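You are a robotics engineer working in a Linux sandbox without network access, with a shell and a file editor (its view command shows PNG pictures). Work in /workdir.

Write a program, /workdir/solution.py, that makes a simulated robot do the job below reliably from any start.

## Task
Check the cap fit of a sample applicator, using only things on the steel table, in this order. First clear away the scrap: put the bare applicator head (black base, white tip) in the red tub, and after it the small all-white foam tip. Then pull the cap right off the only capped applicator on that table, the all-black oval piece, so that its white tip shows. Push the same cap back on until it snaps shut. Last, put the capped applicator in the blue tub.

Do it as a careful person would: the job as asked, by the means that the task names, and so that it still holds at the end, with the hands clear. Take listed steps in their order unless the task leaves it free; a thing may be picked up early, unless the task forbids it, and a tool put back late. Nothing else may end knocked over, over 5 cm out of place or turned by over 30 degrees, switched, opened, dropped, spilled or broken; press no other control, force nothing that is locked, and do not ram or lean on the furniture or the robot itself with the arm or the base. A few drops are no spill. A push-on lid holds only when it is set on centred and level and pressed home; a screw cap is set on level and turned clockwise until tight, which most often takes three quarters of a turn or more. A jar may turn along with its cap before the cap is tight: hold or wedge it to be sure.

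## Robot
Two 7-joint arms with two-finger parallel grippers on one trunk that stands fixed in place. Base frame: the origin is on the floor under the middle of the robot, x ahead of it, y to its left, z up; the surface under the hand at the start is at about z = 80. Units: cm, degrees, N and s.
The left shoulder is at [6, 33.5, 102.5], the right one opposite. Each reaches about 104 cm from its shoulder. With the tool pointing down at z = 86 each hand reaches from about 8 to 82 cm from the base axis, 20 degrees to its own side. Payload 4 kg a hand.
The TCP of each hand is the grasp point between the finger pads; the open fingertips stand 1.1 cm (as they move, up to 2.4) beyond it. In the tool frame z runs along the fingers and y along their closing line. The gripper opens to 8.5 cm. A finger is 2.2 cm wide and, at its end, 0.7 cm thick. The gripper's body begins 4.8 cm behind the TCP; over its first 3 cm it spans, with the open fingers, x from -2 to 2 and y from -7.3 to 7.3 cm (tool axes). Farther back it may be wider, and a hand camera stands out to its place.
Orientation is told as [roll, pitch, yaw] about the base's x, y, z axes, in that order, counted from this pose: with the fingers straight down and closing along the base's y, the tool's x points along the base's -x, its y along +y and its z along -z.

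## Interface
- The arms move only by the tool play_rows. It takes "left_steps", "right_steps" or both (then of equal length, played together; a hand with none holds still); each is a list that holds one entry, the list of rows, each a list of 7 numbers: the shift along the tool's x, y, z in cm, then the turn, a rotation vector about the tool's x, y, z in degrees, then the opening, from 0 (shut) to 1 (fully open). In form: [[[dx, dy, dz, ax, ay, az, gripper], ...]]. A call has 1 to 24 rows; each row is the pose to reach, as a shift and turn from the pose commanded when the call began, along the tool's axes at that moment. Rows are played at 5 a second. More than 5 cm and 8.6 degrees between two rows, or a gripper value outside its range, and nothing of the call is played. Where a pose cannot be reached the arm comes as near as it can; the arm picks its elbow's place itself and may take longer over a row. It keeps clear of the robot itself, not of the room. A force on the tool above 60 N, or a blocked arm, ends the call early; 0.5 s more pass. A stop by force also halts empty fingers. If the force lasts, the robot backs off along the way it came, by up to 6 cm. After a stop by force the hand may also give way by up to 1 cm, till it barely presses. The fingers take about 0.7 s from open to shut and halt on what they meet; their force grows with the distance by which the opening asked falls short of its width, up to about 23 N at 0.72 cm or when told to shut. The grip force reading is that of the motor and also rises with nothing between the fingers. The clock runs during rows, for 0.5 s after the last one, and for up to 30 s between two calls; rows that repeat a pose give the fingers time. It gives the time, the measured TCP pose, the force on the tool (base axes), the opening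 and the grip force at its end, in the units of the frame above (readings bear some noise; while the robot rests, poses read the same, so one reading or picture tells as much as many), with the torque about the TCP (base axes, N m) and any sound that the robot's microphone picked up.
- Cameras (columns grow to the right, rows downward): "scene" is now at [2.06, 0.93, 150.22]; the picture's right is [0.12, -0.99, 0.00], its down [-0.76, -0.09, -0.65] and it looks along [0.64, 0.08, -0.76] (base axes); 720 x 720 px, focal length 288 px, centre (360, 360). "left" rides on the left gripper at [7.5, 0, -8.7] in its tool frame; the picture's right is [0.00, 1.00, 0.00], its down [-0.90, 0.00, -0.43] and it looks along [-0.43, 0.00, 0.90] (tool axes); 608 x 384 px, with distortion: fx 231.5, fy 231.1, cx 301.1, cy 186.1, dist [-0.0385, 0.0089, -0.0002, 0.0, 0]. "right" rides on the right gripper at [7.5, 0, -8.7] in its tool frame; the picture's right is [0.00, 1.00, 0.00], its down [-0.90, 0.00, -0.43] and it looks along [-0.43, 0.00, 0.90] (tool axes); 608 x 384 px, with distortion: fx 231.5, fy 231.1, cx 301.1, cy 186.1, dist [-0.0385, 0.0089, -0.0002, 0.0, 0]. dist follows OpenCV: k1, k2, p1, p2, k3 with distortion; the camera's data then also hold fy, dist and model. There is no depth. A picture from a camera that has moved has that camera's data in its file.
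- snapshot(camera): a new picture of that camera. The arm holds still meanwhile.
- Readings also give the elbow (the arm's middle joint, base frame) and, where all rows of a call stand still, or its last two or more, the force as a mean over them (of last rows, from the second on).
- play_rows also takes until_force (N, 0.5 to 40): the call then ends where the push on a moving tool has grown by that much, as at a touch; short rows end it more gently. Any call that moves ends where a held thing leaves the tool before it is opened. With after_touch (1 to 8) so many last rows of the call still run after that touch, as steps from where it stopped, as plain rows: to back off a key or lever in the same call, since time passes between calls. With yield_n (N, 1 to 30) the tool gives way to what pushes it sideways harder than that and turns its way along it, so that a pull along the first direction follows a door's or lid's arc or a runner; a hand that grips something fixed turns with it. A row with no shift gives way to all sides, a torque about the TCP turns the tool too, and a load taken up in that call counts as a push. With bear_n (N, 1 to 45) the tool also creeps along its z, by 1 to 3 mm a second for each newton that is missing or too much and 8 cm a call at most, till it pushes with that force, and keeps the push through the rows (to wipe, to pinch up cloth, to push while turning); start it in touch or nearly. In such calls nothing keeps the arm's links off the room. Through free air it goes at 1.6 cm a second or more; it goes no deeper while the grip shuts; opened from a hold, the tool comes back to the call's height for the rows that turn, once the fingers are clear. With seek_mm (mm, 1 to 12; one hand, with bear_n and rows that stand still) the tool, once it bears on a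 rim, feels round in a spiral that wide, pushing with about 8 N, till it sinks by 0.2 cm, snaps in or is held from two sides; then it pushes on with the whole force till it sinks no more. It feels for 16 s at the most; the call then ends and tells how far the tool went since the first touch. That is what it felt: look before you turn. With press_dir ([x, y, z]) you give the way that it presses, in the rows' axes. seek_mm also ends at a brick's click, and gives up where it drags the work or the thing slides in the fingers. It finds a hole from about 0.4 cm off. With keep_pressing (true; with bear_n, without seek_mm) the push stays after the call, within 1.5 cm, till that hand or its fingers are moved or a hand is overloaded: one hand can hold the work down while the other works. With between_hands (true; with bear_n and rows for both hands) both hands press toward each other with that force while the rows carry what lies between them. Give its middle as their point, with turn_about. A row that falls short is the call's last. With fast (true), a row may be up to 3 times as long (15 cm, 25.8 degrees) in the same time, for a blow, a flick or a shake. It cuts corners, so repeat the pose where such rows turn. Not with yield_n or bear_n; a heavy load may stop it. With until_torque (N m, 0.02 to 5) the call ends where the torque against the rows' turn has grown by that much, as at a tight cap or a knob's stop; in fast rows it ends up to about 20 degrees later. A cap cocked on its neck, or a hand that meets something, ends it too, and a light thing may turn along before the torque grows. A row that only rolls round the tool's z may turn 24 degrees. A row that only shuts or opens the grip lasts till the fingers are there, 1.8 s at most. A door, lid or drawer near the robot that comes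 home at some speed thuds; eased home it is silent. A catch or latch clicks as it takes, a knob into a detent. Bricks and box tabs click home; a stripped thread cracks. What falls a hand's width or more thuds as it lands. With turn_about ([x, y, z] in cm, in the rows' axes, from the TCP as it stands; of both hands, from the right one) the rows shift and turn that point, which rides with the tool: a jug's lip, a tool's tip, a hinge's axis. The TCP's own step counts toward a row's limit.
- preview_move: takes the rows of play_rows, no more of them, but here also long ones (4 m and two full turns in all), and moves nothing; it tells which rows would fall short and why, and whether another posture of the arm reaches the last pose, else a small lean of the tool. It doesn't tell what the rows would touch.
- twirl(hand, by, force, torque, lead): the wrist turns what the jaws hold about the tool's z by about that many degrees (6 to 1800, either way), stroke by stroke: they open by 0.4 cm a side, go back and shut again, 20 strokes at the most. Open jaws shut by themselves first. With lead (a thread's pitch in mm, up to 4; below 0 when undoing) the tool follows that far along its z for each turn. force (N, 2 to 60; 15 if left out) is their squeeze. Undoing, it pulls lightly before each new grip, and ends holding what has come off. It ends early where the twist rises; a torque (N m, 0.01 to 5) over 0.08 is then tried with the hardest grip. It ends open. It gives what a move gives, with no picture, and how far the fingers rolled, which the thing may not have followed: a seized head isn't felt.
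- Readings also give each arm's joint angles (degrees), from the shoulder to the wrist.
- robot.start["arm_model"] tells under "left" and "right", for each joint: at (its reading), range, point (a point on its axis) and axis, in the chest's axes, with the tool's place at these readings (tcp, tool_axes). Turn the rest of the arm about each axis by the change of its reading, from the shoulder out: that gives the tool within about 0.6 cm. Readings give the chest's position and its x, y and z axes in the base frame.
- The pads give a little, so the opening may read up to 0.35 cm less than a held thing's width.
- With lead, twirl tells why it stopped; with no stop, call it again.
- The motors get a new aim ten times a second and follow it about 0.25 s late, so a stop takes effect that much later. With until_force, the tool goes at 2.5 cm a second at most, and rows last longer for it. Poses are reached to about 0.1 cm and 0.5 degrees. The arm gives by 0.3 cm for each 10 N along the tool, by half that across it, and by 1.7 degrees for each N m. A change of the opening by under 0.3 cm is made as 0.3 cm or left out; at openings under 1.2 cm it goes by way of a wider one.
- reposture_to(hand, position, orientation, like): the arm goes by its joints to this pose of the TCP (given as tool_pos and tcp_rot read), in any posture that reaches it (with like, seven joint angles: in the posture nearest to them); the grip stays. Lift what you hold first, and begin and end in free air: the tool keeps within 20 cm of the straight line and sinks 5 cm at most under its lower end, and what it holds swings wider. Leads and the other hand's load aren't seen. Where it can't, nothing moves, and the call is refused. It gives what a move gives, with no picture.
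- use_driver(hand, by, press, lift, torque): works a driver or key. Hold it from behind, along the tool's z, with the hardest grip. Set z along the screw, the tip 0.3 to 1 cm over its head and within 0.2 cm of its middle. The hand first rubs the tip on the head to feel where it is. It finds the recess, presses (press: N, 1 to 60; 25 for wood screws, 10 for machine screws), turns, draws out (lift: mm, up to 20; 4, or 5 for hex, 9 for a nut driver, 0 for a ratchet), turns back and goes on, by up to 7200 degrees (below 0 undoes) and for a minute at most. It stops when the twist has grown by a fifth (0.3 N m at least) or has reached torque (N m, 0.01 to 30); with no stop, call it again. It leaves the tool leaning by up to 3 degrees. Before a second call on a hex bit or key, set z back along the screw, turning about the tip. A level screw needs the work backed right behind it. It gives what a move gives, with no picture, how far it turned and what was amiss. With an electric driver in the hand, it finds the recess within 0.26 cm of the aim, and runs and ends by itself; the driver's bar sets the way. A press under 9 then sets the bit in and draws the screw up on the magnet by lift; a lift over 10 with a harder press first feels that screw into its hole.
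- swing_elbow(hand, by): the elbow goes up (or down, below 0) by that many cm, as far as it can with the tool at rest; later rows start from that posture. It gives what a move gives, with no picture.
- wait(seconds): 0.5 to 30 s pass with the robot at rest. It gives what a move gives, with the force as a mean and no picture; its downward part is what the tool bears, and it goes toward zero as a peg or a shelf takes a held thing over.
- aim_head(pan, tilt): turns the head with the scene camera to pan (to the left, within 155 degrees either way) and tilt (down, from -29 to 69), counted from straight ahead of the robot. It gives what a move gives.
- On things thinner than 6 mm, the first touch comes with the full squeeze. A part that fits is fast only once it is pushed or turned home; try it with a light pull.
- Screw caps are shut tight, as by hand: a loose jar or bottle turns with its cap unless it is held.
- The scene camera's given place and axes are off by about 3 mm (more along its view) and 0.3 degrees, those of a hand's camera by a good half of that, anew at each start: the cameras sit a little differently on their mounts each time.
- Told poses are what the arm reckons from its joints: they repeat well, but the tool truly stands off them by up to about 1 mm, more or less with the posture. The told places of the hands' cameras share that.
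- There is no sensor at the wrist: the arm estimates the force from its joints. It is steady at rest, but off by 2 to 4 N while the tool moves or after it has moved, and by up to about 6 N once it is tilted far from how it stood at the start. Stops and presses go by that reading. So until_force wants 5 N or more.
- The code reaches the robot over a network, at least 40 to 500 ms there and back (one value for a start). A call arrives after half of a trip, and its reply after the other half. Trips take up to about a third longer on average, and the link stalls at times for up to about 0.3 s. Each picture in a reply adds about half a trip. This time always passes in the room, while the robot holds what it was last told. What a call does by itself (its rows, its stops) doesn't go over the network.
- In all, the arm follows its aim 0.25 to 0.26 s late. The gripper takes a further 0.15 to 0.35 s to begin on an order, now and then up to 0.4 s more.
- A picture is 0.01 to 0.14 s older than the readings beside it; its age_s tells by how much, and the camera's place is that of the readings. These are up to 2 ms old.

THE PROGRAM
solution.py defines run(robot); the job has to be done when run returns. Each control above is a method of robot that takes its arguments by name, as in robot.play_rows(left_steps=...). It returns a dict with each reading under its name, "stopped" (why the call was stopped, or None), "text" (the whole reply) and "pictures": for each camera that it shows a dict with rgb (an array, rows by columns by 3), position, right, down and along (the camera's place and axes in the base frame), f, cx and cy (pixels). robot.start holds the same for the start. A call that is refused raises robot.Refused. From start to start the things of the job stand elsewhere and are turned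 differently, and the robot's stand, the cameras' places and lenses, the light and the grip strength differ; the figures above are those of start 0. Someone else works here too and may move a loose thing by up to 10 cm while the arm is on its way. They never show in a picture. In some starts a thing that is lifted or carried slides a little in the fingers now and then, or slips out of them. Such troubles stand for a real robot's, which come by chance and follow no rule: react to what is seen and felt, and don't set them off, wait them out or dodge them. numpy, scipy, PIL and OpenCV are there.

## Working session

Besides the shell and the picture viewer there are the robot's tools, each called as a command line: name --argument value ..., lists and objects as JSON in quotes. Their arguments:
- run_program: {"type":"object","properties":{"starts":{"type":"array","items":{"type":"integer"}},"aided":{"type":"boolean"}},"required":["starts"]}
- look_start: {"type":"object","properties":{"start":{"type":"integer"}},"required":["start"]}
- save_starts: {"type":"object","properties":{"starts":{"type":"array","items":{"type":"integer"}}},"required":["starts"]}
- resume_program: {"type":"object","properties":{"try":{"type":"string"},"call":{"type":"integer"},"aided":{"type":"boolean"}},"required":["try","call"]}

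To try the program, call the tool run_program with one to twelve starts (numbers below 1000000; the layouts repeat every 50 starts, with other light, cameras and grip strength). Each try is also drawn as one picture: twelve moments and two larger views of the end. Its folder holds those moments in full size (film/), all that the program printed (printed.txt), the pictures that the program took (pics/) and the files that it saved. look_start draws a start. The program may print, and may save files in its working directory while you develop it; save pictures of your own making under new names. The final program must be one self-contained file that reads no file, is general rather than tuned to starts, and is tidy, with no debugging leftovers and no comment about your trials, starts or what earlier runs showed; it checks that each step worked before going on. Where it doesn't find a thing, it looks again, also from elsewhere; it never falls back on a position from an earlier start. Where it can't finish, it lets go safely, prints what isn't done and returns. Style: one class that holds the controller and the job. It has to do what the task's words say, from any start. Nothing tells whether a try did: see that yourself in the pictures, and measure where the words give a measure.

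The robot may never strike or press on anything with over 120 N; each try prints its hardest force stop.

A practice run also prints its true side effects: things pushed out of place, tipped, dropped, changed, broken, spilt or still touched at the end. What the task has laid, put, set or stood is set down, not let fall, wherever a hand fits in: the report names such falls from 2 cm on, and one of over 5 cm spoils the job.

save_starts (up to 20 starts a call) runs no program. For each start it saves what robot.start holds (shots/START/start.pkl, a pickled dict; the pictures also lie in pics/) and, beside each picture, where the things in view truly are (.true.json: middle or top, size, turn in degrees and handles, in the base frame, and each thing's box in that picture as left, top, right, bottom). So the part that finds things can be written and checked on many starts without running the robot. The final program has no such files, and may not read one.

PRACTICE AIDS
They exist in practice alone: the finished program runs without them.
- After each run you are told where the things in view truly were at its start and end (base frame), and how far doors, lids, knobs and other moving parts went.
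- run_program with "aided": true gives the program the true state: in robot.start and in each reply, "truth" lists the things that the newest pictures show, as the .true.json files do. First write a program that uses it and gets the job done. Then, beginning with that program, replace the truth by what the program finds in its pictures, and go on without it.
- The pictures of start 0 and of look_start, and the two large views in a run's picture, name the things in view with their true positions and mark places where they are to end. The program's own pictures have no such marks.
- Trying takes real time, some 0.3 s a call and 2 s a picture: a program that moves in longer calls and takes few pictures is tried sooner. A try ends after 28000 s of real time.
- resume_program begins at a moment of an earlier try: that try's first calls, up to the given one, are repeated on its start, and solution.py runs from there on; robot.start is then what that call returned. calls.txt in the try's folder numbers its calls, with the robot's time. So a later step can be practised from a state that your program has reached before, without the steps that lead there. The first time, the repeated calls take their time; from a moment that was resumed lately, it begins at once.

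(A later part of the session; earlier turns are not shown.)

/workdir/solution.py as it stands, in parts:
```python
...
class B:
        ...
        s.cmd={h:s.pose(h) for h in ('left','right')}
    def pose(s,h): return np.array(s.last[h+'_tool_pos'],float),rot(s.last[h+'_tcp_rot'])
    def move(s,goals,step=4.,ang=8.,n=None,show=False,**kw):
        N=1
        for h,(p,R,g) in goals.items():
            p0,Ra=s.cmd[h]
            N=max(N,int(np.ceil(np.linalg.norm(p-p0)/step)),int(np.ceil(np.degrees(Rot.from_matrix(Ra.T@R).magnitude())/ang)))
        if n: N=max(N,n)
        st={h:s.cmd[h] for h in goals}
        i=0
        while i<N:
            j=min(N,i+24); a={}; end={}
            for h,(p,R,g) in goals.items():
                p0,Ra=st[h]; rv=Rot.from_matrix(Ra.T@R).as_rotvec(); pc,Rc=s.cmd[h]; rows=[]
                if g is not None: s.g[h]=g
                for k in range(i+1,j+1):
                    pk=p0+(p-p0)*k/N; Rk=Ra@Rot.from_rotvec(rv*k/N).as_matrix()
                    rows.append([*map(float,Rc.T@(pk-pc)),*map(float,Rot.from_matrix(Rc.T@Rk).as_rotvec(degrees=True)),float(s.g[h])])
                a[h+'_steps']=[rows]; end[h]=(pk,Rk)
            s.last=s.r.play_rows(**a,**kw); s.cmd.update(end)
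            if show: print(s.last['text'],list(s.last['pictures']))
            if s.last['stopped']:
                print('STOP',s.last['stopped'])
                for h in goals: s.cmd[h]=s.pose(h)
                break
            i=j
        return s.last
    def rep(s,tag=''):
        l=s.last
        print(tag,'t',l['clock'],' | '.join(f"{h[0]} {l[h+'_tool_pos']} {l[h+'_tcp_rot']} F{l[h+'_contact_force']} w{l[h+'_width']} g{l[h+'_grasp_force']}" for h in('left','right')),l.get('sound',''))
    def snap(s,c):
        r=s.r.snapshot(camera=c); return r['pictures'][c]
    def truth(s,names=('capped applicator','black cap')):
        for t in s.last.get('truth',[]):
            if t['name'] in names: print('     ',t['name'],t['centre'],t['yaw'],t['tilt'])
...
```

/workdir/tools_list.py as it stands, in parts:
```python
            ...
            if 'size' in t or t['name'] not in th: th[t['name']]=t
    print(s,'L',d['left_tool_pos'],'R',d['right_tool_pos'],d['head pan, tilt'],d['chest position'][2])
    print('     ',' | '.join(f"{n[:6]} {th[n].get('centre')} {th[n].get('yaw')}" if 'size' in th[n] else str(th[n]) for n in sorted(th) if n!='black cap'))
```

View /workdir/view/a.png

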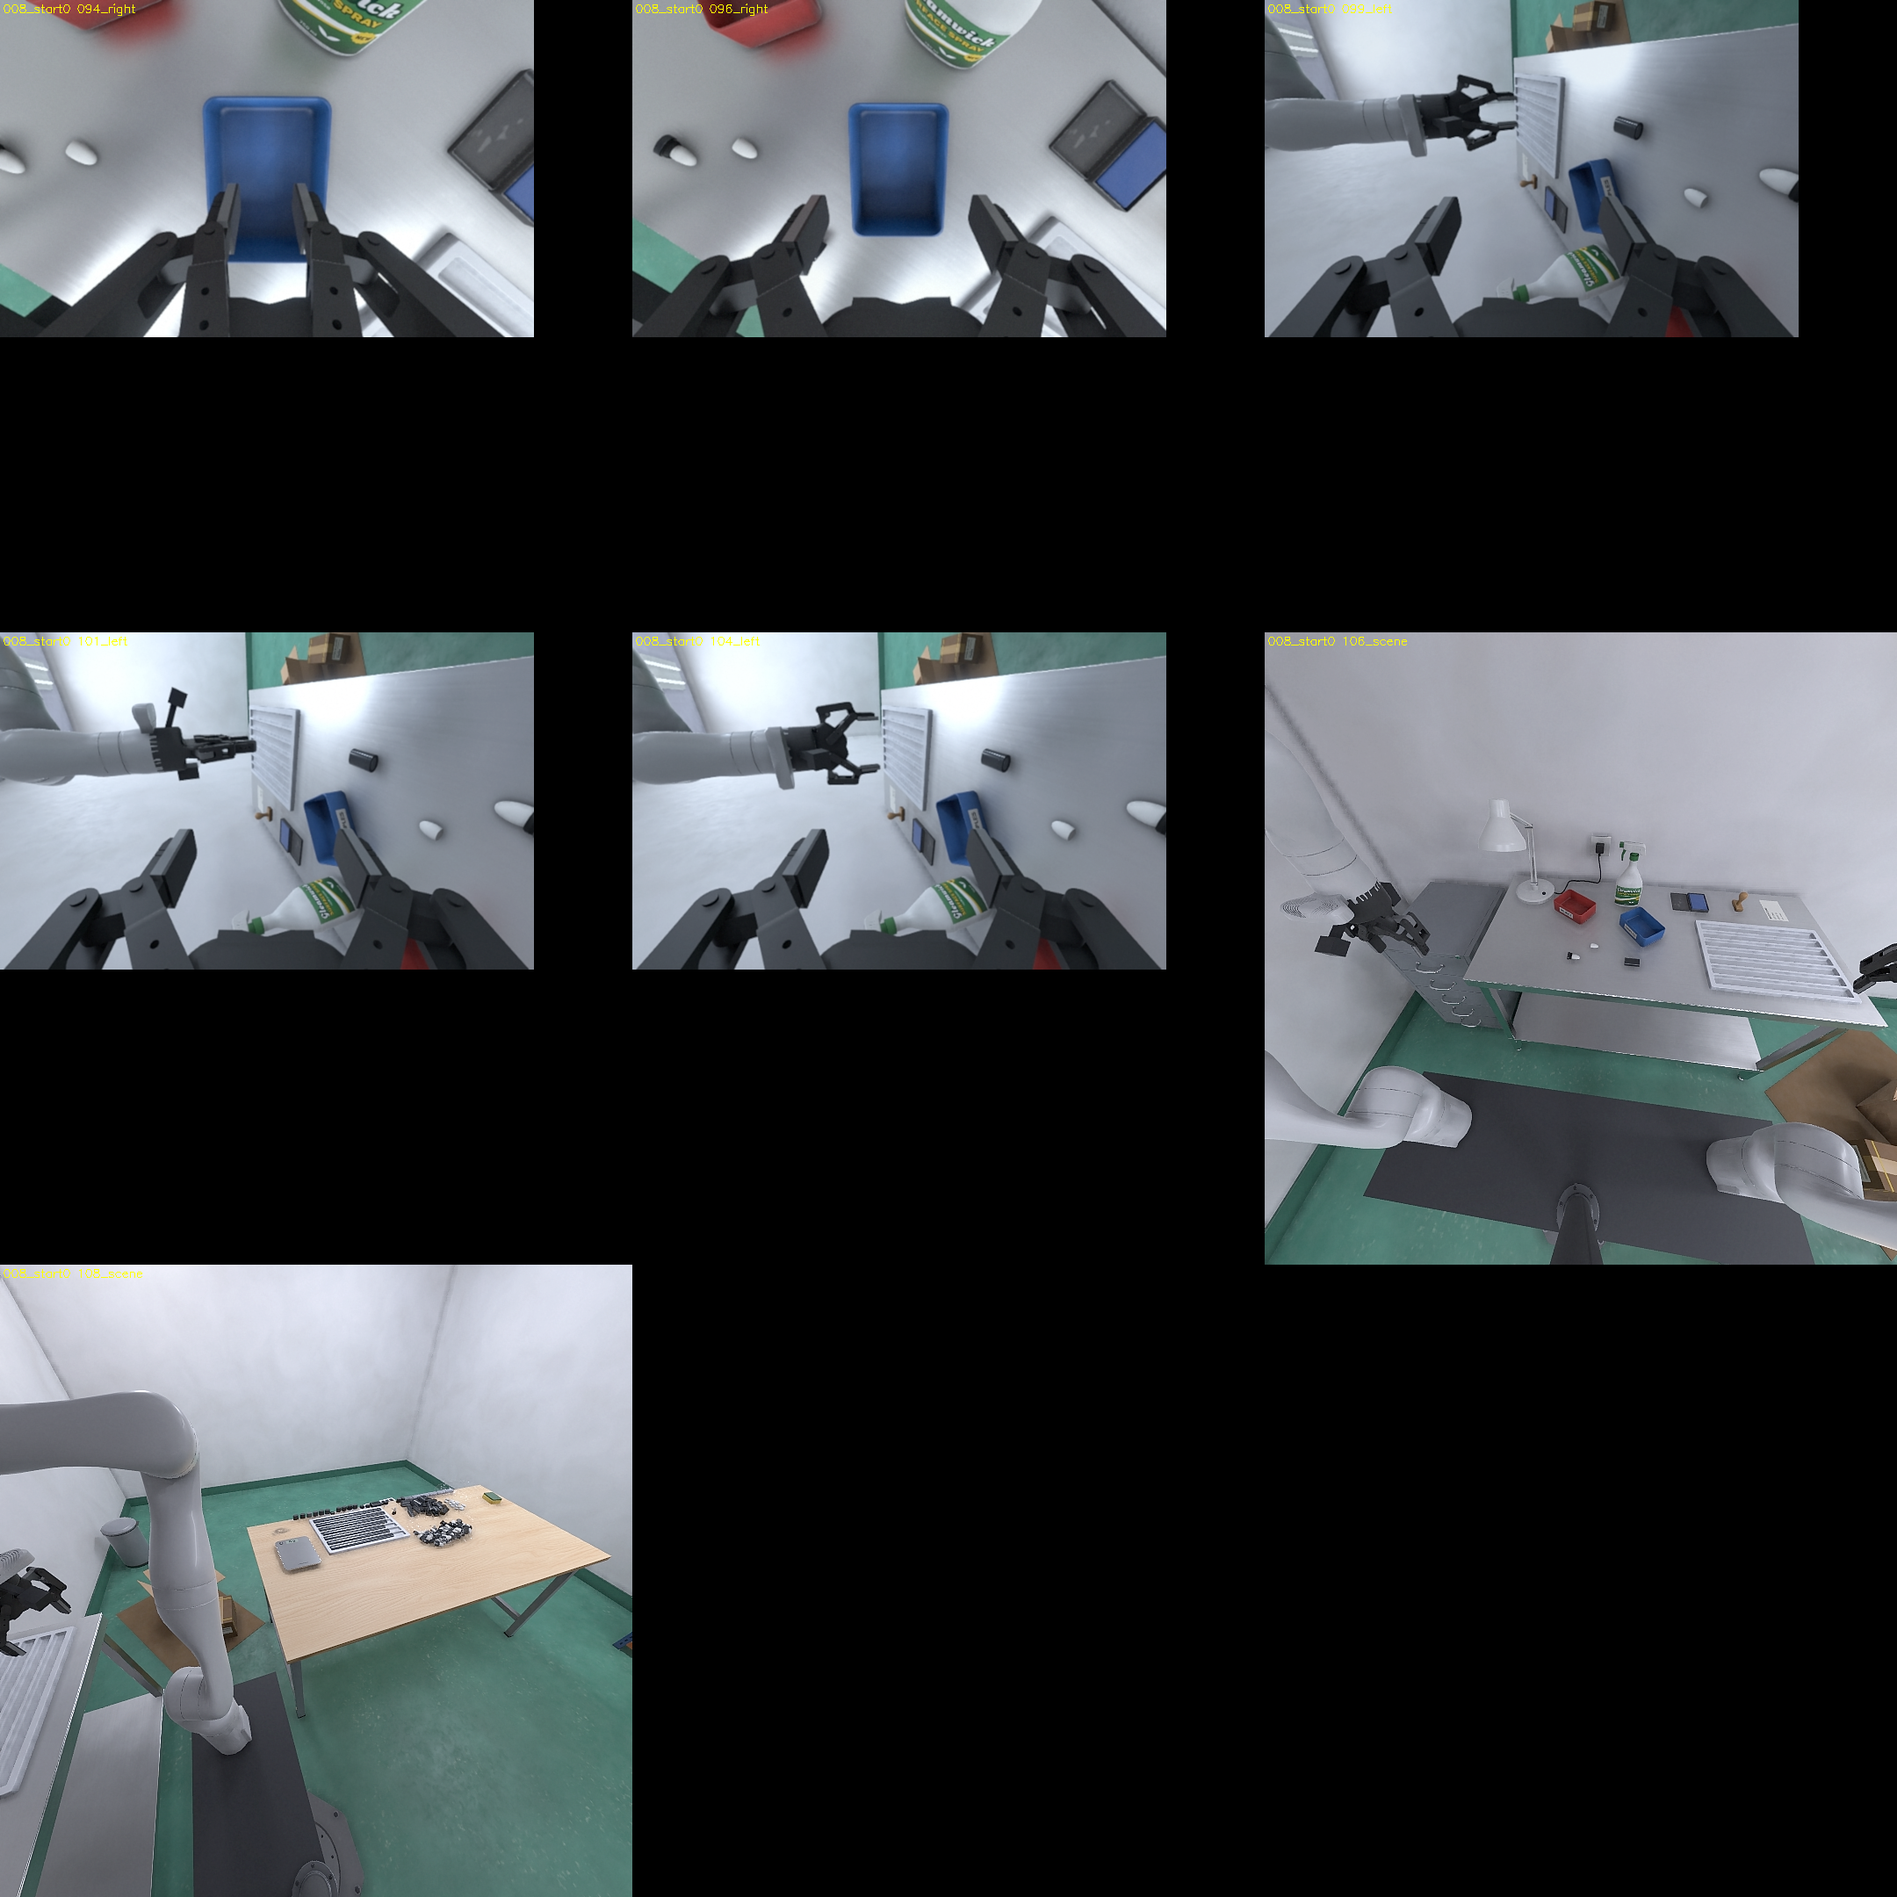

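```bash
cd /workdir; cat > dev/v1.py <<'E'
import itertools
import pickle
import cv2
import numpy as np
from scipy.spatial.transform import Rotation

HANDS = ("left", "right")
TABLE = 80.0
TUB = np.array([15.0, 10.5, 5.0])
TUB_FLOOR = 0.4
DOWN = np.diag([-1.0, 1.0, -1.0])
SIZE = {"head": (4.4, 3.1, 1.8), "foam": (2.8, 2.1, 1.2), "capped": (5.0, 3.1, 1.8), "cap": (4.2, 3.1, 1.8)}


def frame(place=(0, 0, 0), axes=np.eye(3)):
    pose = np.eye(4)
    pose[:3, :3], pose[:3, 3] = axes, place
    return pose


def euler(roll=0.0, pitch=0.0, yaw=0.0):
    return Rotation.from_euler("xyz", [roll, pitch, yaw], degrees=True).as_matrix()


def apply(pose, points):
    return np.asarray(points) @ pose[:3, :3].T + pose[:3, 3]


def tip(width):
    return 0.93 * np.sqrt(5.715 ** 2 - (width / 2 - 0.49) ** 2) - 2.91


def block(z0, z1, x, y0, y1):
    return np.array([(a, b, z) for z, y in ((z0, y0), (z1, y1)) for a in x for b in y])


def hand_blocks(width):
    h, t = width / 2, tip(width)
    finger = [block(t, t - 3.75, (-1.1, 1.1), (h, h + 0.7), (h, h + 0.7)),
              block(t - 0.4, t - 3.3, (-0.75, 0.75), (h + 0.7, h + 1.4), (h + 0.7, h + 1.4)),
              block(t - 3.3, t - 4.6, (-1.35, 1.35), (h, h + 1.5), (h, h + 3.1)),
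              block(t - 4.6, -8.0, (-1.9, 1.9), (h, h + 3.1), (0.5, 6.9))]
    return finger + [b * (1, -1, 1) for b in finger] + [
        block(-4.8, -8.0, (-2.0, 2.0), (-3.0, 3.0), (-3.8, 3.8)),
        block(-8.0, -14.0, (-5.5, 3.8), (-3.8, 3.8), (-3.8, 3.8)),
        block(-8.0, -12.0, (3.8, 10.2), (-1.8, 1.8), (-1.8, 1.8)),
        block(-13.0, -17.0, (-4.6, 8.0), (-4.6, 4.6), (-4.6, 4.6)),
        block(-17.0, -33.0, (-4.6, 4.6), (-4.6, 4.6), (-4.6, 4.6))]


def hand_points(width):
    return np.vstack([b[:4] + (b[4:] - b[:4]) * t for b in hand_blocks(width) for t in (0, 0.33, 0.67, 1)])


def box_points(size):
    return np.array(list(itertools.product(*[(-s / 2, s / 2) for s in size])))


class CapFitCheck:
    def __init__(self, robot):
        self.robot = robot
        self.now = robot.start
        self.opening = {hand: 8.5 for hand in HANDS}
        self.held = {}
        self.things = {}
        self.heard = ""

    def tool(self, hand):
        return frame(self.now[hand + "_tool_pos"], euler(*self.now[hand + "_tcp_rot"]) @ DOWN)

    def kinematics(self, hand, angles):
        model = self.robot.start["arm_model"][hand]
        pose = frame(self.robot.start["chest position"], np.transpose(self.robot.start["chest axes"]))
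        axes, points = np.array(model["axis"]), np.array(model["point"])
        turns = Rotation.from_rotvec(axes * (angles - model["at"])[:, None], degrees=True).as_matrix()
        for j, turn in enumerate(turns):
            step = frame(points[j] - turn @ points[j], turn)
            axes[j], points[j] = pose[:3, :3] @ axes[j], apply(pose, points[j])
            pose = pose @ step
        pose = pose @ frame(model["tcp"], np.transpose(model["tool_axes"]))
        return pose, np.vstack([np.cross(axes, pose[:3, 3] - points).T, 30 * axes.T])

    def joint_margin(self, hand, path):
        angles = np.array(self.now[hand + "_joint angles"], float)
        low, high = np.transpose(self.robot.start["arm_model"][hand]["range"])
        margin = np.inf
        for i, goal in enumerate(path):
            for _ in range(3):
                pose, jacobian = self.kinematics(hand, angles)
                turn = Rotation.from_matrix(goal[:3, :3] @ pose[:3, :3].T).as_rotvec()
                error = np.r_[goal[:3, 3] - pose[:3, 3], 30 * turn]
                angles += np.degrees(jacobian.T @ np.linalg.solve(jacobian @ jacobian.T + np.eye(6), error))
            if np.linalg.norm(error) > 0.5:
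                return -np.inf
            room = min((angles - low).min(), (high - angles).min())
            margin = min(margin, room + 15 * (i < len(path) - 1))
        self.predicted = angles
        return margin

    @staticmethod
    def line(start, goal, step=3.5, wind=0.0):
        a, b = (Rotation.from_matrix(p[:3, :3] @ DOWN).as_euler("xyz", degrees=True) for p in (start, goal))
        turn = (b - a + 180) % 360 - 180 + (0, 0, wind)
        shift = goal[:3, 3] - start[:3, 3]
        count = int(np.ceil(max(np.linalg.norm(shift) / step, np.abs(turn).sum() / 8.4, 1e-6)))
        return [frame(start[:3, 3] + shift * t, euler(*(a + turn * t)) @ DOWN)
                for t in np.arange(1, count + 1) / count]

    def route(self, hand, goal, then=()):
        start = self.tool(hand)
        near = min(start, goal, key=lambda p: np.hypot(*p[:2, 3]))[:3, 3].copy()
        near[2] = max(start[2, 3], goal[2, 3])
        stops = [start, frame(near, start[:3, :3]), frame(near, goal[:3, :3]), goal]
        best = (-np.inf, None)
        for wind in (0, -360, 360):
            path = (self.line(stops[0], stops[1]) + self.line(stops[1], stops[2], wind=wind)
                    + self.line(stops[2], stops[3]))
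            margin = self.joint_margin(hand, path + list(then))
            if margin > best[0]:
                best = (margin, path)
            if margin > 10:
                break
        return best

    def play(self, hand, path, **limits):
        base = self.tool(hand)
        for first in range(0, len(path), 20):
            chunk = path[first:first + 20]
            steps = [np.linalg.inv(base) @ pose for pose in chunk]
            rows = [[*s[:3, 3].tolist(), *Rotation.from_matrix(s[:3, :3]).as_rotvec(degrees=True).tolist(),
                     self.opening[hand] / 8.5] for s in steps]
            self.now = self.robot.play_rows(**{hand + "_steps": [rows]}, **limits)
            self.heard += " " + str(self.now.get("heard", ""))
            self.log(hand, chunk[-1])
            if self.now["stopped"]:
                return False
            base = chunk[-1]
        return True

    def check_held(self):
        for hand, (name, _, width) in list(self.held.items()):
            if self.now[hand + "_width"] < 0.4 * width:
                del self.held[hand]
                raise RuntimeError(f"the {name} slipped out of the {hand} hand")

    def move(self, hand, goal, step=3.5, **limits):
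        done = self.play(hand, self.line(self.tool(hand), goal, step), **limits)
        self.check_held()
        return done

    def travel(self, hand, goal, then=()):
        margin, path = self.route(hand, goal, then)
        if margin < 0:
            raise RuntimeError("no way")
        self.joint_margin(hand, path)
        print("   predicted", hand, self.predicted.round(0).tolist(), "margin", round(margin))
        self.play(hand, path)
        self.check_held()
        if np.linalg.norm(self.tool(hand)[:3, 3] - goal[:3, 3]) > 1.5:
            raise RuntimeError("fell short")

    def grip(self, hand, opening):
        self.opening[hand] = opening
        self.play(hand, [self.tool(hand)])
        return self.now[hand + "_width"]

    def rise(self, hand, height=11.0):
        pose = self.tool(hand)
        if pose[2, 3] < TABLE + height - 0.5:
            self.move(hand, pose @ frame((0, 0, (TABLE + height - pose[2, 3]) / pose[2, 2])), step=2.0)

    def park(self, hand):
        side = 1 if hand == "left" else -1
        place = np.array([28.0, 42.0 * side, TABLE + 28])
        if np.linalg.norm(self.tool(hand)[:3, 3] - place) > 2:
            self.rise(hand)
            self.travel(hand, frame(place, euler(yaw=-90) @ DOWN))

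    # planning
    def clearance(self, points, centre):
        least = np.full(points.shape[:-2], 5.0)
        for name in ("red", "blue"):
            tub = self.things[name]
            local = apply(np.linalg.inv(tub), points)
            inside = np.all(np.abs(apply(np.linalg.inv(tub), centre)[..., :2]) < TUB[:2] / 2, axis=-1)
            over = np.abs(local[..., :2]) - TUB[:2] / 2
            side = np.linalg.norm(np.maximum(over, 0), axis=-1) + np.minimum(over.max(-1), 0)
            side = np.where(inside[..., None], -side - 0.8 + 0.1 * np.clip(local[..., 2], 0, 5), side)
            least = np.minimum(least, np.maximum(side, local[..., 2] - TUB[2]).min(-1))
        return least

    def pose_cost(self, hand, poses, width, load=np.zeros((0, 3))):
        shape = np.vstack([hand_points(width), load])
        points = np.einsum("nij,kj->nki", poses[:, :3, :3], shape) + poses[:, None, :3, 3]
        room = self.clearance(points, poses[:, :3, 3] + poses[:, :3, 2] * tip(width))
        shoulder = np.array([6.0, 33.5 if hand == "left" else -33.5, 102.5])
        reach = np.linalg.norm(poses[:, :3, 3] - 31.0 * poses[:, :3, 2] - shoulder, axis=1)
        known = [apply(self.things[n], box_points(TUB))[:, :2] for n in ("red", "blue")]
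        known += [self.ground + d for d in box_points((16, 16))] + [[(6, 33.5), (6, -33.5)]]
        hull = cv2.convexHull(np.vstack(known).astype(np.float32))[:, 0]
        edges = np.roll(hull, -1, 0) - hull
        normals = edges[:, ::-1] * (1, -1) / np.linalg.norm(edges, axis=1)[:, None]
        beyond = (points[..., :2] @ normals.T - (hull * normals).sum(1)).max((1, 2))
        return (20 * np.maximum(1.0 - room, 0) ** 2 + 2 * np.maximum(2.0 - room, 0)
                + np.maximum(reach - 67, 0) ** 2 * 0.3 + 1000 * (reach > 72.3) + 0.5 * np.maximum(beyond, 0))

    def grasps(self, hand, name, cap_grip=False):
        part = self.things[name]
        yaw = np.degrees(np.arctan2(part[1, 0], part[0, 0]))
        length, width, height = SIZE[name]
        options = []
        for turn, lean in itertools.product((0, 180, 90, 270), (0, 10, 20, 30, -10, -20)):
            if cap_grip and (turn, lean) != (0, 0):
                continue
            across = turn % 180 == 0
            span = width if across else length
            axes = euler(0, lean, yaw + turn) @ DOWN
            s = np.sin(np.radians(lean))
            point = part[:3, 3] + part[:3, 0] * (0.8 if cap_grip else -0.9 if across and name == "head" else 0)
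            floor = part[2, 3] - height / 2 if name != "head" else part[2, 3] - 0.7
            point[2] = floor + 0.15 + 1.1 * abs(s)
            pose = frame(point - axes @ (-1.0 * s, 0, tip(span)), axes)
            cost = self.pose_cost(hand, pose[None], span + 1.4)[0] + 0.1 * abs(lean) + 3 * (not across)
            options.append((cost, pose, span))
        return sorted(options, key=lambda o: o[0])

    def placings(self, hand, name, in_tool, span, tub):
        load = apply(in_tool, box_points(SIZE[name]))
        poses, costs = [], []
        for yaw, lean in itertools.product(range(0, 360, 15), (0, 10, 20, 30, 40, 50)):
            axes = euler(0, lean, yaw) @ DOWN
            low = (np.vstack([hand_points(span)[:16], load]) @ axes.T)[:, 2].min()
            middle = axes @ in_tool[:3, 3]
            for x, y in itertools.product((-3.5, -1.7, 0, 1.7, 3.5), (-1.8, -0.9, 0, 0.9, 1.8)):
                spot = apply(self.things[tub], (x, y, 0))
                poses.append(frame((*(spot - middle)[:2], TABLE + TUB_FLOOR + 0.25 - low), axes))
                crowd = sum(20 * max(5.5 - np.linalg.norm((self.things[n][:3, 3] - spot)[:2]), 0)
                            for n in ("head",) if n != name)
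                costs.append(0.08 * lean + crowd - (0.5 * abs(x) if name == "head" else 0))
        poses = np.array(poses)
        costs = np.array(costs) + self.pose_cost(hand, poses, span + 1.0, load)
        return [(costs[i], poses[i]) for i in np.argsort(costs)[:400]]

    @staticmethod
    def above(pose, height):
        return pose @ frame((0, 0, (TABLE + height - pose[2, 3]) / pose[2, 2]))

    def first_reachable(self, hand, options, height):
        failed = []
        for option in options:
            if any(np.allclose(option[1][:3, :3], f) for f in failed):
                continue
            over = self.above(option[1], height)
            if option[0] < 500 and self.route(hand, over, self.line(over, option[1]))[0] > 5:
                return option
            failed.append(option[1][:3, :3])
        raise RuntimeError("out of reach")

    def pick(self, hand, name, cap_grip=False):
        self.rise(hand)
        for height in (12.0, 12.0, 12.0):
            cost, pose, span = self.first_reachable(hand, self.grasps(hand, name, cap_grip), height)
            self.opening[hand] = span + 1.4
            over = self.above(pose, height)
            self.travel(hand, over, self.line(over, pose))
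            before = self.things[name]
            self.look(hand, "hover " + name)
            if np.linalg.norm(before - self.things[name]) < 0.8:
                break
            print("   MOVED", name)
        print("   pick cost", round(cost, 1), hand, name)
        self.move(hand, self.above(pose, 6), step=2.0)
        self.look(hand, "near " + name)
        self.move(hand, pose, step=1.0)
        width = self.grip(hand, 0.0)
        self.look(hand, "closed " + name)
        if abs(width - span) > 0.8:
            raise RuntimeError("missed")
        self.held[hand] = (name, np.linalg.inv(self.tool(hand)) @ self.things[name], span)
        self.rise(hand)
        self.look(hand, "lifted " + name)

    def put(self, hand, tub):
        name, in_tool, span = self.held[hand]
        for _ in range(3):
            cost, pose = self.first_reachable(hand, self.placings(hand, name, in_tool, span, tub), 12)
            over = self.above(pose, 12)
            self.travel(hand, over, self.line(over, pose))
            before = self.things[tub]
            self.look(hand, "over " + tub)
            if np.linalg.norm(before - self.things[tub]) < 0.8:
                break
            print("   MOVED", tub)
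        print("   put cost", round(cost, 1), hand, name)
        self.move(hand, pose, step=1.0, until_force=7)
        del self.held[hand]
        self.grip(hand, span + 1.0)
        self.rise(hand, 13)
        self.look(hand, "done " + name)

    def clear_away(self, name):
        def cost(hand):
            c, pose, span = self.grasps(hand, name)[0]
            return c + self.placings(hand, name, np.linalg.inv(pose) @ self.things[name], span, "red")[0][0]
        hand = min(HANDS, key=cost)
        self.park(HANDS[hand == "left"])
        self.pick(hand, name)
        self.put(hand, "red")

    def work_poses(self):
        in_tool = self.held["right"][1]
        options = []
        for t, yaw in itertools.product((0, 0.15, 0.3, 0.45, 0.6), range(-130, -39, 10)):
            spot = self.ground[2] * (1 - t) + self.ground[0] * t
            cap = frame((0, 0, 0), euler(0, 45, yaw) @ DOWN)
            cap[:3, 3] = (*spot, TABLE + 4.5) - cap[:3, :3] @ (0, 0, 1.6)
            part = cap @ in_tool
            base = part @ frame((-2.5 + 0.6 - tip(1.8), 0, 0), np.array([[0, 0, 1], [-1, 0, 0], [0, -1, 0]]))
            far = base @ frame((0, 0, -8))
            cost = (self.pose_cost("right", cap[None], 3.1)[0] + self.pose_cost("left", np.array([base, far]), 3.5).sum()
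                    + 2 * t + 0.01 * abs(yaw + 80))
            options.append((cost, cap, base))
        return sorted(options, key=lambda o: o[0])

    def check_cap(self):
        self.park("left")
        self.pick("right", "capped", True)
        cost, cap, base = self.work_poses()[0]
        print("   work cost", round(cost, 1))
        self.travel("right", frame((0, 0, 6)) @ cap)
        self.move("right", cap, step=1.5)
        self.opening["left"] = 3.5
        self.travel("left", base @ frame((0, 0, -12)))
        self.move("left", base @ frame((0, 0, -3)), step=2)
        self.look("left", "standoff"); self.look("right", "standoff")
        self.move("left", base, step=1)
        self.grip("left", 0)
        self.held["left"] = ("body", None, 1.8)
        self.look("left", "pinched"); self.look("right", "pinched")
        base = self.tool("left")
        self.move("left", base @ frame((0, 0, -1.5)), step=0.3)
        self.move("left", base @ frame((0, 0, -7)), step=1)
        self.look("left", "open"); self.look("right", "open")
        self.move("left", base @ frame((0, 0, -4.5)), step=1)
        self.look("left", "align"); self.look("right", "align")
        self.move("left", base @ frame((0, 0, -0.3)), step=0.5)
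        self.heard = ""
        for d in (1.0, 0.7, 0.4, 0.3, 0.3):
            pose = self.tool("left")
            self.move("left", pose @ frame((0, 0, d)), step=0.2)
            if "snap" in self.heard:
                break
        self.look("right", "pushed")
        del self.held["left"]
        self.grip("left", 3.5)
        self.move("left", base @ frame((0, 0, -10)), step=2)
        self.park("left")
        self.move("right", frame((0, 0, 6)) @ cap)
        self.put("right", "blue")

    def run(self):
        self.log_pics = []
        self.take_truth(self.now)
        for hand in HANDS:
            self.park(hand)
        self.look("scene", "parked")
        self.ground = np.array([self.things[n][:2, 3] for n in ("head", "foam", "capped")])
        try:
            for job in (lambda: self.clear_away("head"), lambda: self.clear_away("foam"), self.check_cap):
                for attempt in range(3):
                    try:
                        job()
                        break
                    except RuntimeError as e:
                        print("TROUBLE", e)
                        for hand in HANDS:
                            self.look(hand, "trouble")
                        if self.held:
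                            return
                        for hand in HANDS:
                            self.park(hand)
                        self.look("scene", "trouble")
            self.park("right")
        finally:
            pickle.dump(self.log_pics, open("log.pkl", "wb"))

    # aids
    def take_truth(self, reply):
        names = {"applicator head": "head", "spare white tip": "foam", "black cap": "capped", "reject tub": "red", "sample tub": "blue"}
        for t in reply.get("truth", []):
            if t["name"] in names:
                n = names[t["name"]]
                if n in ("red", "blue"):
                    self.things[n] = frame((*t["centre"][:2], TABLE), euler(yaw=t["yaw"]))
                else:
                    self.things[n] = frame(t["centre"], euler(0, t["tilt"] - 90, t["yaw"] - 90))
                    if n == "capped":
                        self.things[n] = self.things[n] @ frame((-0.4, 0, 0))

    def look(self, camera, tag=""):
        r = self.robot.snapshot(camera=camera)
        self.take_truth(r)
        pic = dict(r["pictures"][camera]); del pic["rgb"]
        self.log_pics.append((tag, camera, pic, {k: v for k, v in self.now.items() if k not in ("pictures", "truth")}, r.get("truth")))
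        print("  look", len(self.log_pics), camera, tag)

    def log(self, hand, goal):
        n = self.now
        rel = ""
        for t in n.get("truth", []):
            if t["name"] in ("applicator head", "spare white tip", "black cap", "capped applicator"):
                for h in HANDS:
                    p = apply(np.linalg.inv(self.tool(h)), t["centre"])
                    if np.linalg.norm(p) < 6 and (h in self.held):
                        rel += f" [{t['name'][:7]} in {h[0]} {p.round(1).tolist()} y{t['yaw']} t{t['tilt']}]"
        print(n["clock"], hand[0], n[hand + "_tool_pos"], n[hand + "_tcp_rot"], "w", n[hand + "_width"], "g", n[hand + "_grasp_force"], "F", n[hand + "_contact_force"],
              "q", np.round(n[hand + "_joint angles"]).astype(int).tolist(), "ez", n[hand + "_elbow"][2], rel, n.get("heard", ""), n["stopped"] or "")


def run(robot):
    CapFitCheck(robot).run()
E
cp dev/v1.py solution.py
```

```text
(no output)
```

run_program --starts '[0,6,9,16]' --aided true

```text
start 0: the program ran to its end; ended at 72 s after 36 calls; force stops 0; side effects: tip is still touched; picture: runs/009_start0/film.png
truly, at the start (base frame, cm): applicator head middle [57.0, 9.8, 80.7], turned 0.0 degrees; reject tub middle [81.6, 12.8, 82.5], turned 57.0 degrees; spare white tip middle [63.0, 3.0, 80.6], turned 0.0 degrees; capped applicator middle [57.0, -10.2, 80.9], turned 0.0 degrees; sample tub middle [73.4, -13.9, 82.5], turned 38.0 degrees; black cap middle [57.0, -10.9, 80.9], turned 0.0 degrees
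truly, at the end (base frame, cm): applicator head middle [82.8, 13.6, 81.1], turned -108.0 degrees; reject tub middle [81.6, 12.8, 82.5], turned 57.0 degrees; spare white tip middle [76.1, 10.7, 90.7], turned -150.0 degrees; capped applicator middle [57.0, -10.2, 80.9], turned 0.0 degrees; sample tub middle [73.4, -13.9, 82.5], turned 38.0 degrees; inspection lamp switch middle [87.6, 27.7, 82.2], slid to -0.0 (shut 0.0, open 0.2); spray bottle trigger middle [89.6, -4.3, 102.5], turned to -0.0 degrees (shut 0.0, open 20.0); inspection lamp middle [81.1, 33.2, 102.8], turned -97.0 degrees; spray bottle middle [89.6, -8.0, 93.5], turned -90.0 degrees; inspection lamp cord middle [98.9, 11.7, 82.9]; inspection lamp plug middle [103.8, 5.0, 97.0], turned -90.0 degrees; black cap middle [57.0, -10.9, 80.9], turned 0.0 degrees
truly, parts that move: inspection lamp switch slides from 0 (shut) to 2 (open) mm: -0 at the start, -0 to -0 on the way, -0 at the end; spray bottle trigger turns from 0 (shut) to 20 (open) degrees: -0 at the start, -0 to -0 on the way, -0 at the end
ed left [5.0, 49.0, -19.0, 65.0, 22.0, 39.0, -12.0] margin 51
37.9 l [63.33, 11.89, 91.94] [0.3, 29.9, 165.1] w 3.08 g 22.7 F [-0.4, -0.7, 0.3] q [14, 31, -11, 98, 24, 22, -28] ez 138.5  [applica in l [-0.8, 0.0, 1.7] y-106.0 t129]  
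39.8 l [79.03, 14.79, 91.93] [0.2, 30.1, 165.1] w 3.08 g 22.9 F [0.7, -1.8, -1.3] q [5, 49, -18, 66, 20, 38, -12] ez 130.41  [applica in l [-0.8, -0.1, 1.9] y-105.0 t131]  
  look 6 left over red
   put cost 3.1 left head
44.4 l [83.09, 13.75, 84.63] [0.3, 30.0, 165.1] w 3.08 g 22.8 F [-0.9, -1.9, 2.3] q [6, 59, -18, 57, 23, 36, -12] ez 124.21  [applica in l [-0.8, -0.0, 1.9] y-105.0 t131]  
45.8 l [83.07, 13.78, 84.62] [-0.3, 29.8, 164.8] w 4.08 g 0.1 F [0.0, -0.3, 0.6] q [7, 59, -17, 57, 23, 36, -12] ez 124.2   
47.6 l [78.46, 15.06, 92.99] [-0.3, 29.9, 164.8] w 4.08 g 0.1 F [2.4, -0.3, 0.2] q [5, 47, -18, 66, 21, 39, -12] ez 131.1   
  look 7 left done head
   predicted left [31.0, 52.0, 9.0, 47.0, -7.0, 81.0, -114.0] margin 48
53.4 l [63.04, 2.96, 93.05] [-0.1, 5.3, -108.6] w 3.48 g 0.1 F [-0.2, -0.2, 1.2] q [32, 53, 7, 44, -1, 84, -100] ez 127.53   
55.0 l [63.0, 2.97, 92.02] [0.0, 0.0, -89.8] w 3.48 g 0.1 F [0.1, -0.9, 2.1] q [31, 52, 9, 47, -7, 81, -114] ez 128.11   
  look 8 left hover foam
   pick cost 0.0 left foam
57.0 l [62.95, 2.95, 86.02] [-0.1, -0.1, -90.4] w 3.48 g 0.0 F [1.0, -1.2, 2.5] q [31, 55, 8, 53, -7, 72, -114] ez 126.59   
  look 9 left near foam
59.0 l [63.01, 3.05, 82.46] [-0.2, 0.0, -89.9] w 3.48 g 0.0 F [-0.7, -1.6, 2.0] q [31, 57, 8, 55, -8, 68, -114] ez 125.21   
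60.6 l [63.02, 3.05, 82.51] [-0.1, 0.0, -89.9] w 1.48 g 23.0 F [-0.5, -1.6, 2.2] q [31, 57, 8, 55, -8, 68, -114] ez 125.2   
  look 10 left closed foam
62.8 l [63.01, 3.05, 91.03] [0.1, -0.1, -89.9] w 1.48 g 22.4 F [0.0, -1.9, 0.2] q [31, 53, 9, 48, -7, 79, -114] ez 127.9  [spare w in l [-0.1, -0.0, 1.9] y0.0 t97]  
  look 11 left lifted foam
   predicted left [-9.0, 61.0, -44.0, 48.0, 17.0, 59.0, 45.0] margin 41
68.5 l [63.03, 3.03, 92.05] [0.0, 25.8, 140.6] w 1.48 g 22.4 F [-0.8, -0.3, 1.0] q [9, 39, -26, 85, 19, 34, 0] ez 135.39  [spare w in l [-0.0, -0.1, 1.9] y-130.0 t123]  
71.1 l [75.63, 11.53, 92.41] [-0.3, 29.9, 119.7] w 1.48 g 23.2 F [2.2, -0.2, 0.0] q [-10, 58, -46, 57, 20, 54, 40] ez 125.21  [spare w in l [-0.1, -0.0, 1.9] y-150.0 t127]  stopped in row 9 (left hand): the arm was blocked (forearm on something outside); the commanded pose is now the measured one
TROUBLE fell short
  look 12 left trouble
  look 13 right trouble

start 6: the program ran to its end; ended at 91 s after 52 calls; force stops 0; side effects: heap piece/cap is still touched; picture: runs/009_start6/film.png
truly, at the start (base frame, cm): applicator head middle [54.3, -33.4, 80.7], turned -45.0 degrees; reject tub middle [72.9, -47.6, 82.5], turned -117.0 degrees; spare white tip middle [53.7, -42.4, 80.6], turned -45.0 degrees; capped applicator middle [40.2, -47.5, 80.9], turned -45.0 degrees; sample tub middle [38.1, -66.1, 82.5], turned -68.0 degrees; black cap middle [39.7, -48.0, 80.9], turned -45.0 degrees; spray bottle trigger middle [67.4, -66.4, 102.5], turned to -0.0 degrees (shut 0.0, open 20.0)
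truly, at the end (base frame, cm): reject tub middle [72.9, -47.6, 82.5], turned -117.0 degrees; spare white tip middle [73.3, -52.4, 81.0], turned -150.0 degrees; capped applicator middle [42.2, -44.8, 85.4], turned 0.0 degrees; sample tub middle [38.1, -66.1, 82.5], turned -68.0 degrees; black cap middle [42.2, -45.3, 84.9], turned 0.0 degrees; spray bottle middle [64.8, -69.0, 93.5], turned -135.0 degrees; spray bottle trigger middle [67.4, -66.4, 102.5], turned to -0.0 degrees (shut 0.0, open 20.0)
truly, parts that move: spray bottle trigger turns from 0 (shut) to 20 (open) degrees: -0 at the start, -0 to -0 on the way, -0 at the end; inspection lamp switch slides from 0 (shut) to 2 (open) mm: -0 at the start, -0 to -0 on the way, -0 at the end
[-0.1, 30.0, 120.2] w 1.44 g 25.8 F [0.6, -0.5, 0.7] q [23, 34, 30, 98, 15, 37, -70] ez 137.4  [spare w in r [-0.1, -0.0, 1.9] y-149.0 t127]  
64.1 r [70.11, -46.57, 91.94] [0.0, 29.9, 120.1] w 1.44 g 26.0 F [0.6, 1.0, 0.0] q [13, 44, 26, 76, 10, 46, -63] ez 132.51  [spare w in r [-0.1, -0.1, 1.9] y-149.0 t127]  
  look 12 right over red
   put cost 38.8 right foam
68.7 r [72.37, -50.77, 83.66] [-0.1, 30.0, 120.1] w 1.44 g 26.5 F [1.0, 1.2, 1.3] q [8, 53, 24, 74, 8, 38, -61] ez 127.51  [applica in r [-3.5, -2.0, 0.9] y57.0 t99] [spare w in r [-0.1, -0.0, 1.9] y-149.0 t127]  
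69.9 r [72.38, -50.77, 83.66] [-0.1, 30.0, 120.1] w 3.12 g 0.0 F [0.9, 1.7, 0.5] q [8, 53, 24, 74, 8, 38, -61] ez 127.51   
71.7 r [69.73, -46.04, 92.97] [-0.1, 30.0, 120.1] w 3.07 g 0.0 F [0.6, 0.2, -0.1] q [14, 43, 26, 76, 10, 47, -62] ez 133.09   
  look 13 right done foam
   predicted right [-9.0, 17.0, 20.0, 113.0, -7.0, 51.0, 78.0] margin 25
77.0 r [39.38, -48.31, 92.99] [0.2, 10.7, -172.1] w 4.51 g 0.0 F [0.3, 1.3, 0.6] q [-26, 11, 5, 120, -11, 42, 47] ez 143.8   
79.0 r [39.42, -48.21, 92.01] [0.1, -0.2, -135.1] w 4.51 g 0.1 F [0.8, -0.7, 0.8] q [-24, 17, 0, 112, 0, 51, 69] ez 142.69   
  look 14 right hover capped
   pick cost 0.0 right capped
80.6 r [39.43, -48.3, 85.98] [0.0, -0.2, -135.2] w 4.51 g 0.0 F [0.0, 0.5, 0.9] q [-25, 23, 0, 117, 0, 40, 69] ez 141.09   
  look 15 right near capped
82.2 r [39.34, -48.27, 82.48] [0.0, 0.3, -134.8] w 4.51 g 0.1 F [1.3, 0.0, 1.0] q [-25, 28, 0, 119, 0, 33, 70] ez 139.81   
83.9 r [39.35, -48.26, 82.51] [0.0, 0.3, -134.8] w 3.07 g 25.7 F [0.4, 0.0, 1.1] q [-25, 28, 0, 119, 0, 33, 70] ez 139.81   
  look 16 right closed capped
85.7 r [39.32, -48.31, 90.98] [0.0, 0.3, -134.8] w 3.07 g 25.7 F [0.5, 0.3, -0.8] q [-26, 18, -1, 113, 0, 49, 70] ez 142.52  [capped  in r [1.1, -0.0, 1.6] y-45.0 t90] [black c in r [0.4, -0.0, 1.6] y-45.0 t90]  
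  look 17 right lifted capped
   work cost 1.6
   predicted right [-55.0, 42.0, -17.0, 91.0, -22.0, 80.0, 139.0] margin 36
89.1 r [42.11, -46.73, 91.56] [0.1, 45.1, -90.1] w 3.07 g 26.0 F [0.2, 0.5, -0.6] q [-56, 42, -18, 91, -22, 80, 139] ez 133.81  [capped  in r [1.1, -0.0, 1.6] y0.0 t135] [black c in r [0.3, -0.0, 1.5] y0.0 t135]  
90.5 r [42.17, -46.65, 85.67] [0.2, 45.1, -90.1] w 3.07 g 26.3 F [-0.3, -0.3, -0.4] q [-56, 48, -18, 93, -21, 72, 142] ez 130.81  [capped  in r [1.0, 0.0, 1.6] y0.0 t135] [black c in r [0.3, 0.0, 1.6] y0.0 t135]  
TROUBLE no way
  look 18 left trouble
  look 19 right trouble

start 9: the program ran to its end; ended at 184 s after 104 calls; force stops 1, the hardest at 60 N; side effects: tip on the floor; tip was dropped, not set down; picture: runs/009_start9/film.png
truly, at the start (base frame, cm): applicator head middle [67.0, 4.8, 80.7], turned 0.0 degrees; reject tub middle [93.5, 8.7, 82.5], turned -89.0 degrees; spare white tip middle [73.0, -2.0, 80.6], turned 0.0 degrees; capped applicator middle [67.0, -15.2, 80.9], turned 0.0 degrees; sample tub middle [84.9, -24.8, 82.5], turned -64.0 degrees; black cap middle [67.0, -15.9, 80.9], turned 0.0 degrees
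truly, at the end (base frame, cm): applicator head middle [93.9, 7.0, 81.1], turned -105.0 degrees; reject tub middle [93.5, 8.7, 82.5], turned -89.0 degrees; capped applicator middle [86.1, -24.6, 81.3], turned -74.0 degrees; sample tub middle [84.9, -24.8, 82.5], turned -64.0 degrees
truly, parts that move: inspection lamp switch slides from 0 (shut) to 2 (open) mm: -0 at the start, -0 to -0 on the way, -0 at the end
] [-45.2, -0.1, 10.1] w 3.53 g 0.0 F [-0.8, 1.4, 0.5] q [160, -66, 104, 76, 35, 45, 131] ez 120.41  [capped  in r [1.1, -0.0, 1.6] y11.0 t135] [black c in r [0.4, -0.0, 1.6] y11.0 t135]  
   predicted left [-45.0, -10.0, -18.0, 109.0, -3.0, 81.0, -62.0] margin 32
154.4 l [28.15, 42.03, 108.23] [-41.1, 0.0, 31.4] w 3.53 g 0.1 F [-2.3, 1.1, 1.5] q [59, -62, 54, 116, 17, 77, 138] ez 122.9  [capped  in r [1.1, -0.0, 1.6] y11.0 t135] [black c in r [0.4, -0.0, 1.6] y11.0 t135]  
159.0 l [28.16, 42.08, 108.19] [-17.2, 0.0, 171.5] w 3.53 g 0.0 F [-1.3, 0.1, 2.5] q [-24, -14, -17, 114, 13, 76, 13] ez 143.2  [capped  in r [1.1, -0.0, 1.6] y11.0 t135] [black c in r [0.4, -0.0, 1.6] y11.0 t135]  
162.6 l [28.14, 42.06, 108.2] [-0.1, 0.1, -90.1] w 3.53 g 0.1 F [-0.9, 2.3, 1.8] q [-40, -10, -14, 108, -2, 81, -64] ez 143.9  [capped  in r [1.1, -0.0, 1.6] y11.0 t135] [black c in r [0.4, -0.0, 1.6] y11.0 t135]  
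163.6 r [67.14, -13.57, 91.56] [-0.1, 45.1, -80.1] w 3.08 g 33.5 F [-2.4, 2.7, -3.2] q [-16, 64, -40, 52, -10, 75, 97] ez 121.5  [capped  in r [1.1, -0.0, 1.5] y11.0 t135] [black c in r [0.3, -0.0, 1.5] y11.0 t135]  
   predicted right [7.0, 55.0, 7.0, 45.0, -12.0, 61.0, 16.0] margin 38
168.6 r [79.14, -23.54, 91.99] [0.0, 20.1, -164.7] w 3.08 g 34.3 F [-2.0, 0.1, -0.9] q [8, 51, 6, 53, -10, 56, 14] ez 128.9  [capped  in r [1.0, 0.1, 1.5] y-74.0 t110] [black c in r [0.3, -0.0, 1.5] y-74.0 t110]  
169.4 r [81.56, -25.36, 92.15] [0.0, 20.2, -164.6] w 3.08 g 33.8 F [-2.5, 2.1, -0.2] q [6, 55, 6, 45, -10, 61, 15] ez 126.6  [capped  in r [1.0, 0.0, 1.5] y-74.0 t110] [black c in r [0.3, 0.1, 1.6] y-74.0 t110]  
  look 37 right over blue
   put cost 5.7 right capped
173.8 r [84.57, -24.94, 83.45] [0.1, 20.1, -165.2] w 3.08 g 34.0 F [0.3, 1.7, 2.0] q [6, 65, 6, 40, -11, 56, 15] ez 120.5  [capped  in r [1.0, 0.0, 1.5] y-75.0 t110] [black c in r [0.4, -0.0, 1.5] y-75.0 t110]  
175.0 r [84.57, -24.94, 83.47] [-0.1, 19.7, -165.3] w 4.09 g 0.1 F [0.1, 1.6, 1.2] q [6, 65, 6, 39, -11, 57, 14] ez 120.1   
176.8 r [81.16, -25.83, 92.96] [-0.1, 19.6, -165.3] w 4.09 g 0.0 F [-2.0, 0.8, -0.9] q [6, 54, 6, 45, -10, 62, 15] ez 127.0   
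  look 38 right done capped
   predicted right [4.0, -11.0, 21.0, 110.0, 4.0, 81.0, 106.0] margin 35
181.6 r [27.95, -41.83, 107.85] [0.1, 14.8, -146.3] w 4.09 g 0.0 F [-1.1, 0.3, 0.1] q [-6, -18, 24, 115, -6, 74, 65] ez 142.7   
184.1 r [28.0, -41.83, 107.87] [0.2, -0.2, -89.9] w 4.09 g 0.0 F [-1.5, 0.5, -1.5] q [7, -12, 23, 110, 5, 81, 105] ez 143.7

start 16: the program ran to its end; ended at 104 s after 59 calls; force stops 0; side effects: tip on the floor; heap piece/cap is still touched; picture: runs/009_start16/film.png
truly, at the start (base frame, cm): applicator head middle [57.0, 4.8, 80.7], turned 0.0 degrees; reject tub middle [51.9, -5.9, 82.5], turned 176.0 degrees; spare white tip middle [63.0, -2.0, 80.6], turned 0.0 degrees; capped applicator middle [57.0, -15.2, 80.9], turned 0.0 degrees; sample tub middle [75.3, -24.6, 82.5], turned -158.0 degrees; black cap middle [57.0, -15.9, 80.9], turned 0.0 degrees
truly, at the end (base frame, cm): applicator head middle [52.0, -5.7, 81.1], turned -1.0 degrees; reject tub middle [51.9, -5.9, 82.5], turned 176.0 degrees; capped applicator middle [56.3, -15.0, 85.4], turned 50.0 degrees; sample tub middle [75.3, -24.6, 82.5], turned -158.0 degrees; black cap middle [56.7, -15.3, 84.8], turned 50.0 degrees; spray bottle middle [89.6, -13.0, 93.5], turned -90.0 degrees; spray bottle trigger middle [89.6, -9.3, 102.5], turned to -0.0 degrees (shut 0.0, open 20.0); ink pad middle [93.0, -40.0, 80.8], turned 0.0 degrees
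truly, parts that move: inspection lamp switch slides from 0 (shut) to 2 (open) mm: -0 at the start, -0 to -0 on the way, -0 at the end; spray bottle trigger turns from 0 (shut) to 20 (open) degrees: -0 at the start, -0 to -0 on the way, -0 at the end
, -20, 108, -3, 81, 118] ez 143.89   
  look 13 scene trouble
   predicted right [-130.0, -24.0, -83.0, 130.0, -29.0, 56.0, -115.0] margin 30
70.8 r [28.18, -41.99, 107.91] [0.0, -0.1, 114.7] w 3.47 g 0.1 F [1.6, -1.5, 0.9] q [-79, -13, -43, 108, -9, 82, -27] ez 143.3  thud, thud, thud, thud 
75.2 r [28.12, -41.98, 92.09] [0.1, 0.2, 0.2] w 3.47 g 0.0 F [0.6, -1.5, 0.7] q [-132, -32, -78, 130, -35, 62, -105] ez 138.01   
  look 14 right hover foam
   MOVED foam
TROUBLE out of reach
  look 15 left trouble
  look 16 right trouble
   predicted right [-48.0, -10.0, -20.0, 108.0, -3.0, 81.0, 119.0] margin 34
80.3 r [27.98, -42.0, 107.97] [-0.2, 0.0, 122.8] w 3.47 g 0.1 F [-0.1, -0.6, 0.6] q [-75, -13, -40, 108, -9, 82, -20] ez 143.42   
84.7 r [28.05, -41.97, 108.01] [0.0, 0.0, -90.1] w 3.47 g 0.0 F [-0.4, 0.0, 0.5] q [-48, -10, -21, 108, -4, 81, 119] ez 143.81   
  look 17 scene trouble
TROUBLE out of reach
  look 18 left trouble
  look 19 right trouble
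  look 20 scene trouble
   predicted right [-1.0, 42.0, -35.0, 77.0, 24.0, 69.0, 54.0] margin 51
90.6 r [56.95, -16.32, 92.01] [0.1, 0.0, -90.0] w 4.49 g 0.1 F [-1.7, -0.4, 0.5] q [0, 41, -32, 78, 22, 68, 55] ez 134.51   
  look 21 right hover capped
   pick cost 0.0 right capped
92.1 r [56.94, -16.33, 85.98] [0.0, 0.0, -90.0] w 4.49 g 0.0 F [-0.7, 0.3, 0.1] q [1, 45, -31, 82, 24, 60, 53] ez 132.51   
  look 22 right near capped
93.7 r [57.02, -16.3, 82.52] [0.0, 0.0, -90.0] w 4.49 g 0.1 F [1.4, -1.5, 1.1] q [2, 48, -29, 84, 26, 55, 52] ez 131.09   
96.2 r [57.07, -16.23, 82.51] [0.0, 0.0, -90.0] w 3.08 g 30.6 F [1.5, -1.0, 1.3] q [2, 48, -29, 84, 26, 55, 52] ez 131.11   
  look 23 right closed capped
97.9 r [57.09, -16.26, 90.93] [0.0, 0.0, -90.0] w 3.08 g 30.7 F [-0.4, 0.4, 0.0] q [0, 42, -33, 78, 23, 67, 54] ez 134.0  [capped  in r [1.2, 0.0, 1.6] y0.0 t90] [black c in r [0.5, 0.0, 1.6] y0.0 t90]  
  look 24 right lifted capped
   work cost 17.7
   predicted right [-10.0, 72.0, -55.0, 37.0, 12.0, 107.0, 116.0] margin 10
101.7 r [57.89, -16.23, 91.68] [-0.1, 45.0, -40.1] w 3.08 g 30.5 F [-0.1, 0.3, -0.3] q [-10, 72, -55, 37, 12, 108, 116] ez 115.81  [capped  in r [1.2, -0.0, 1.6] y50.0 t135] [black c in r [0.5, -0.1, 1.6] y50.0 t135]  
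103.3 r [57.84, -16.23, 85.62] [-0.1, 45.0, -40.1] w 3.08 g 30.7 F [1.3, 1.6, 0.6] q [-11, 76, -53, 40, 13, 102, 119] ez 112.99  [capped  in r [1.2, -0.0, 1.6] y50.0 t135] [black c in r [0.5, -0.0, 1.6] y50.0 t135]  
TROUBLE no way
  look 25 left trouble
  look 26 right trouble
```

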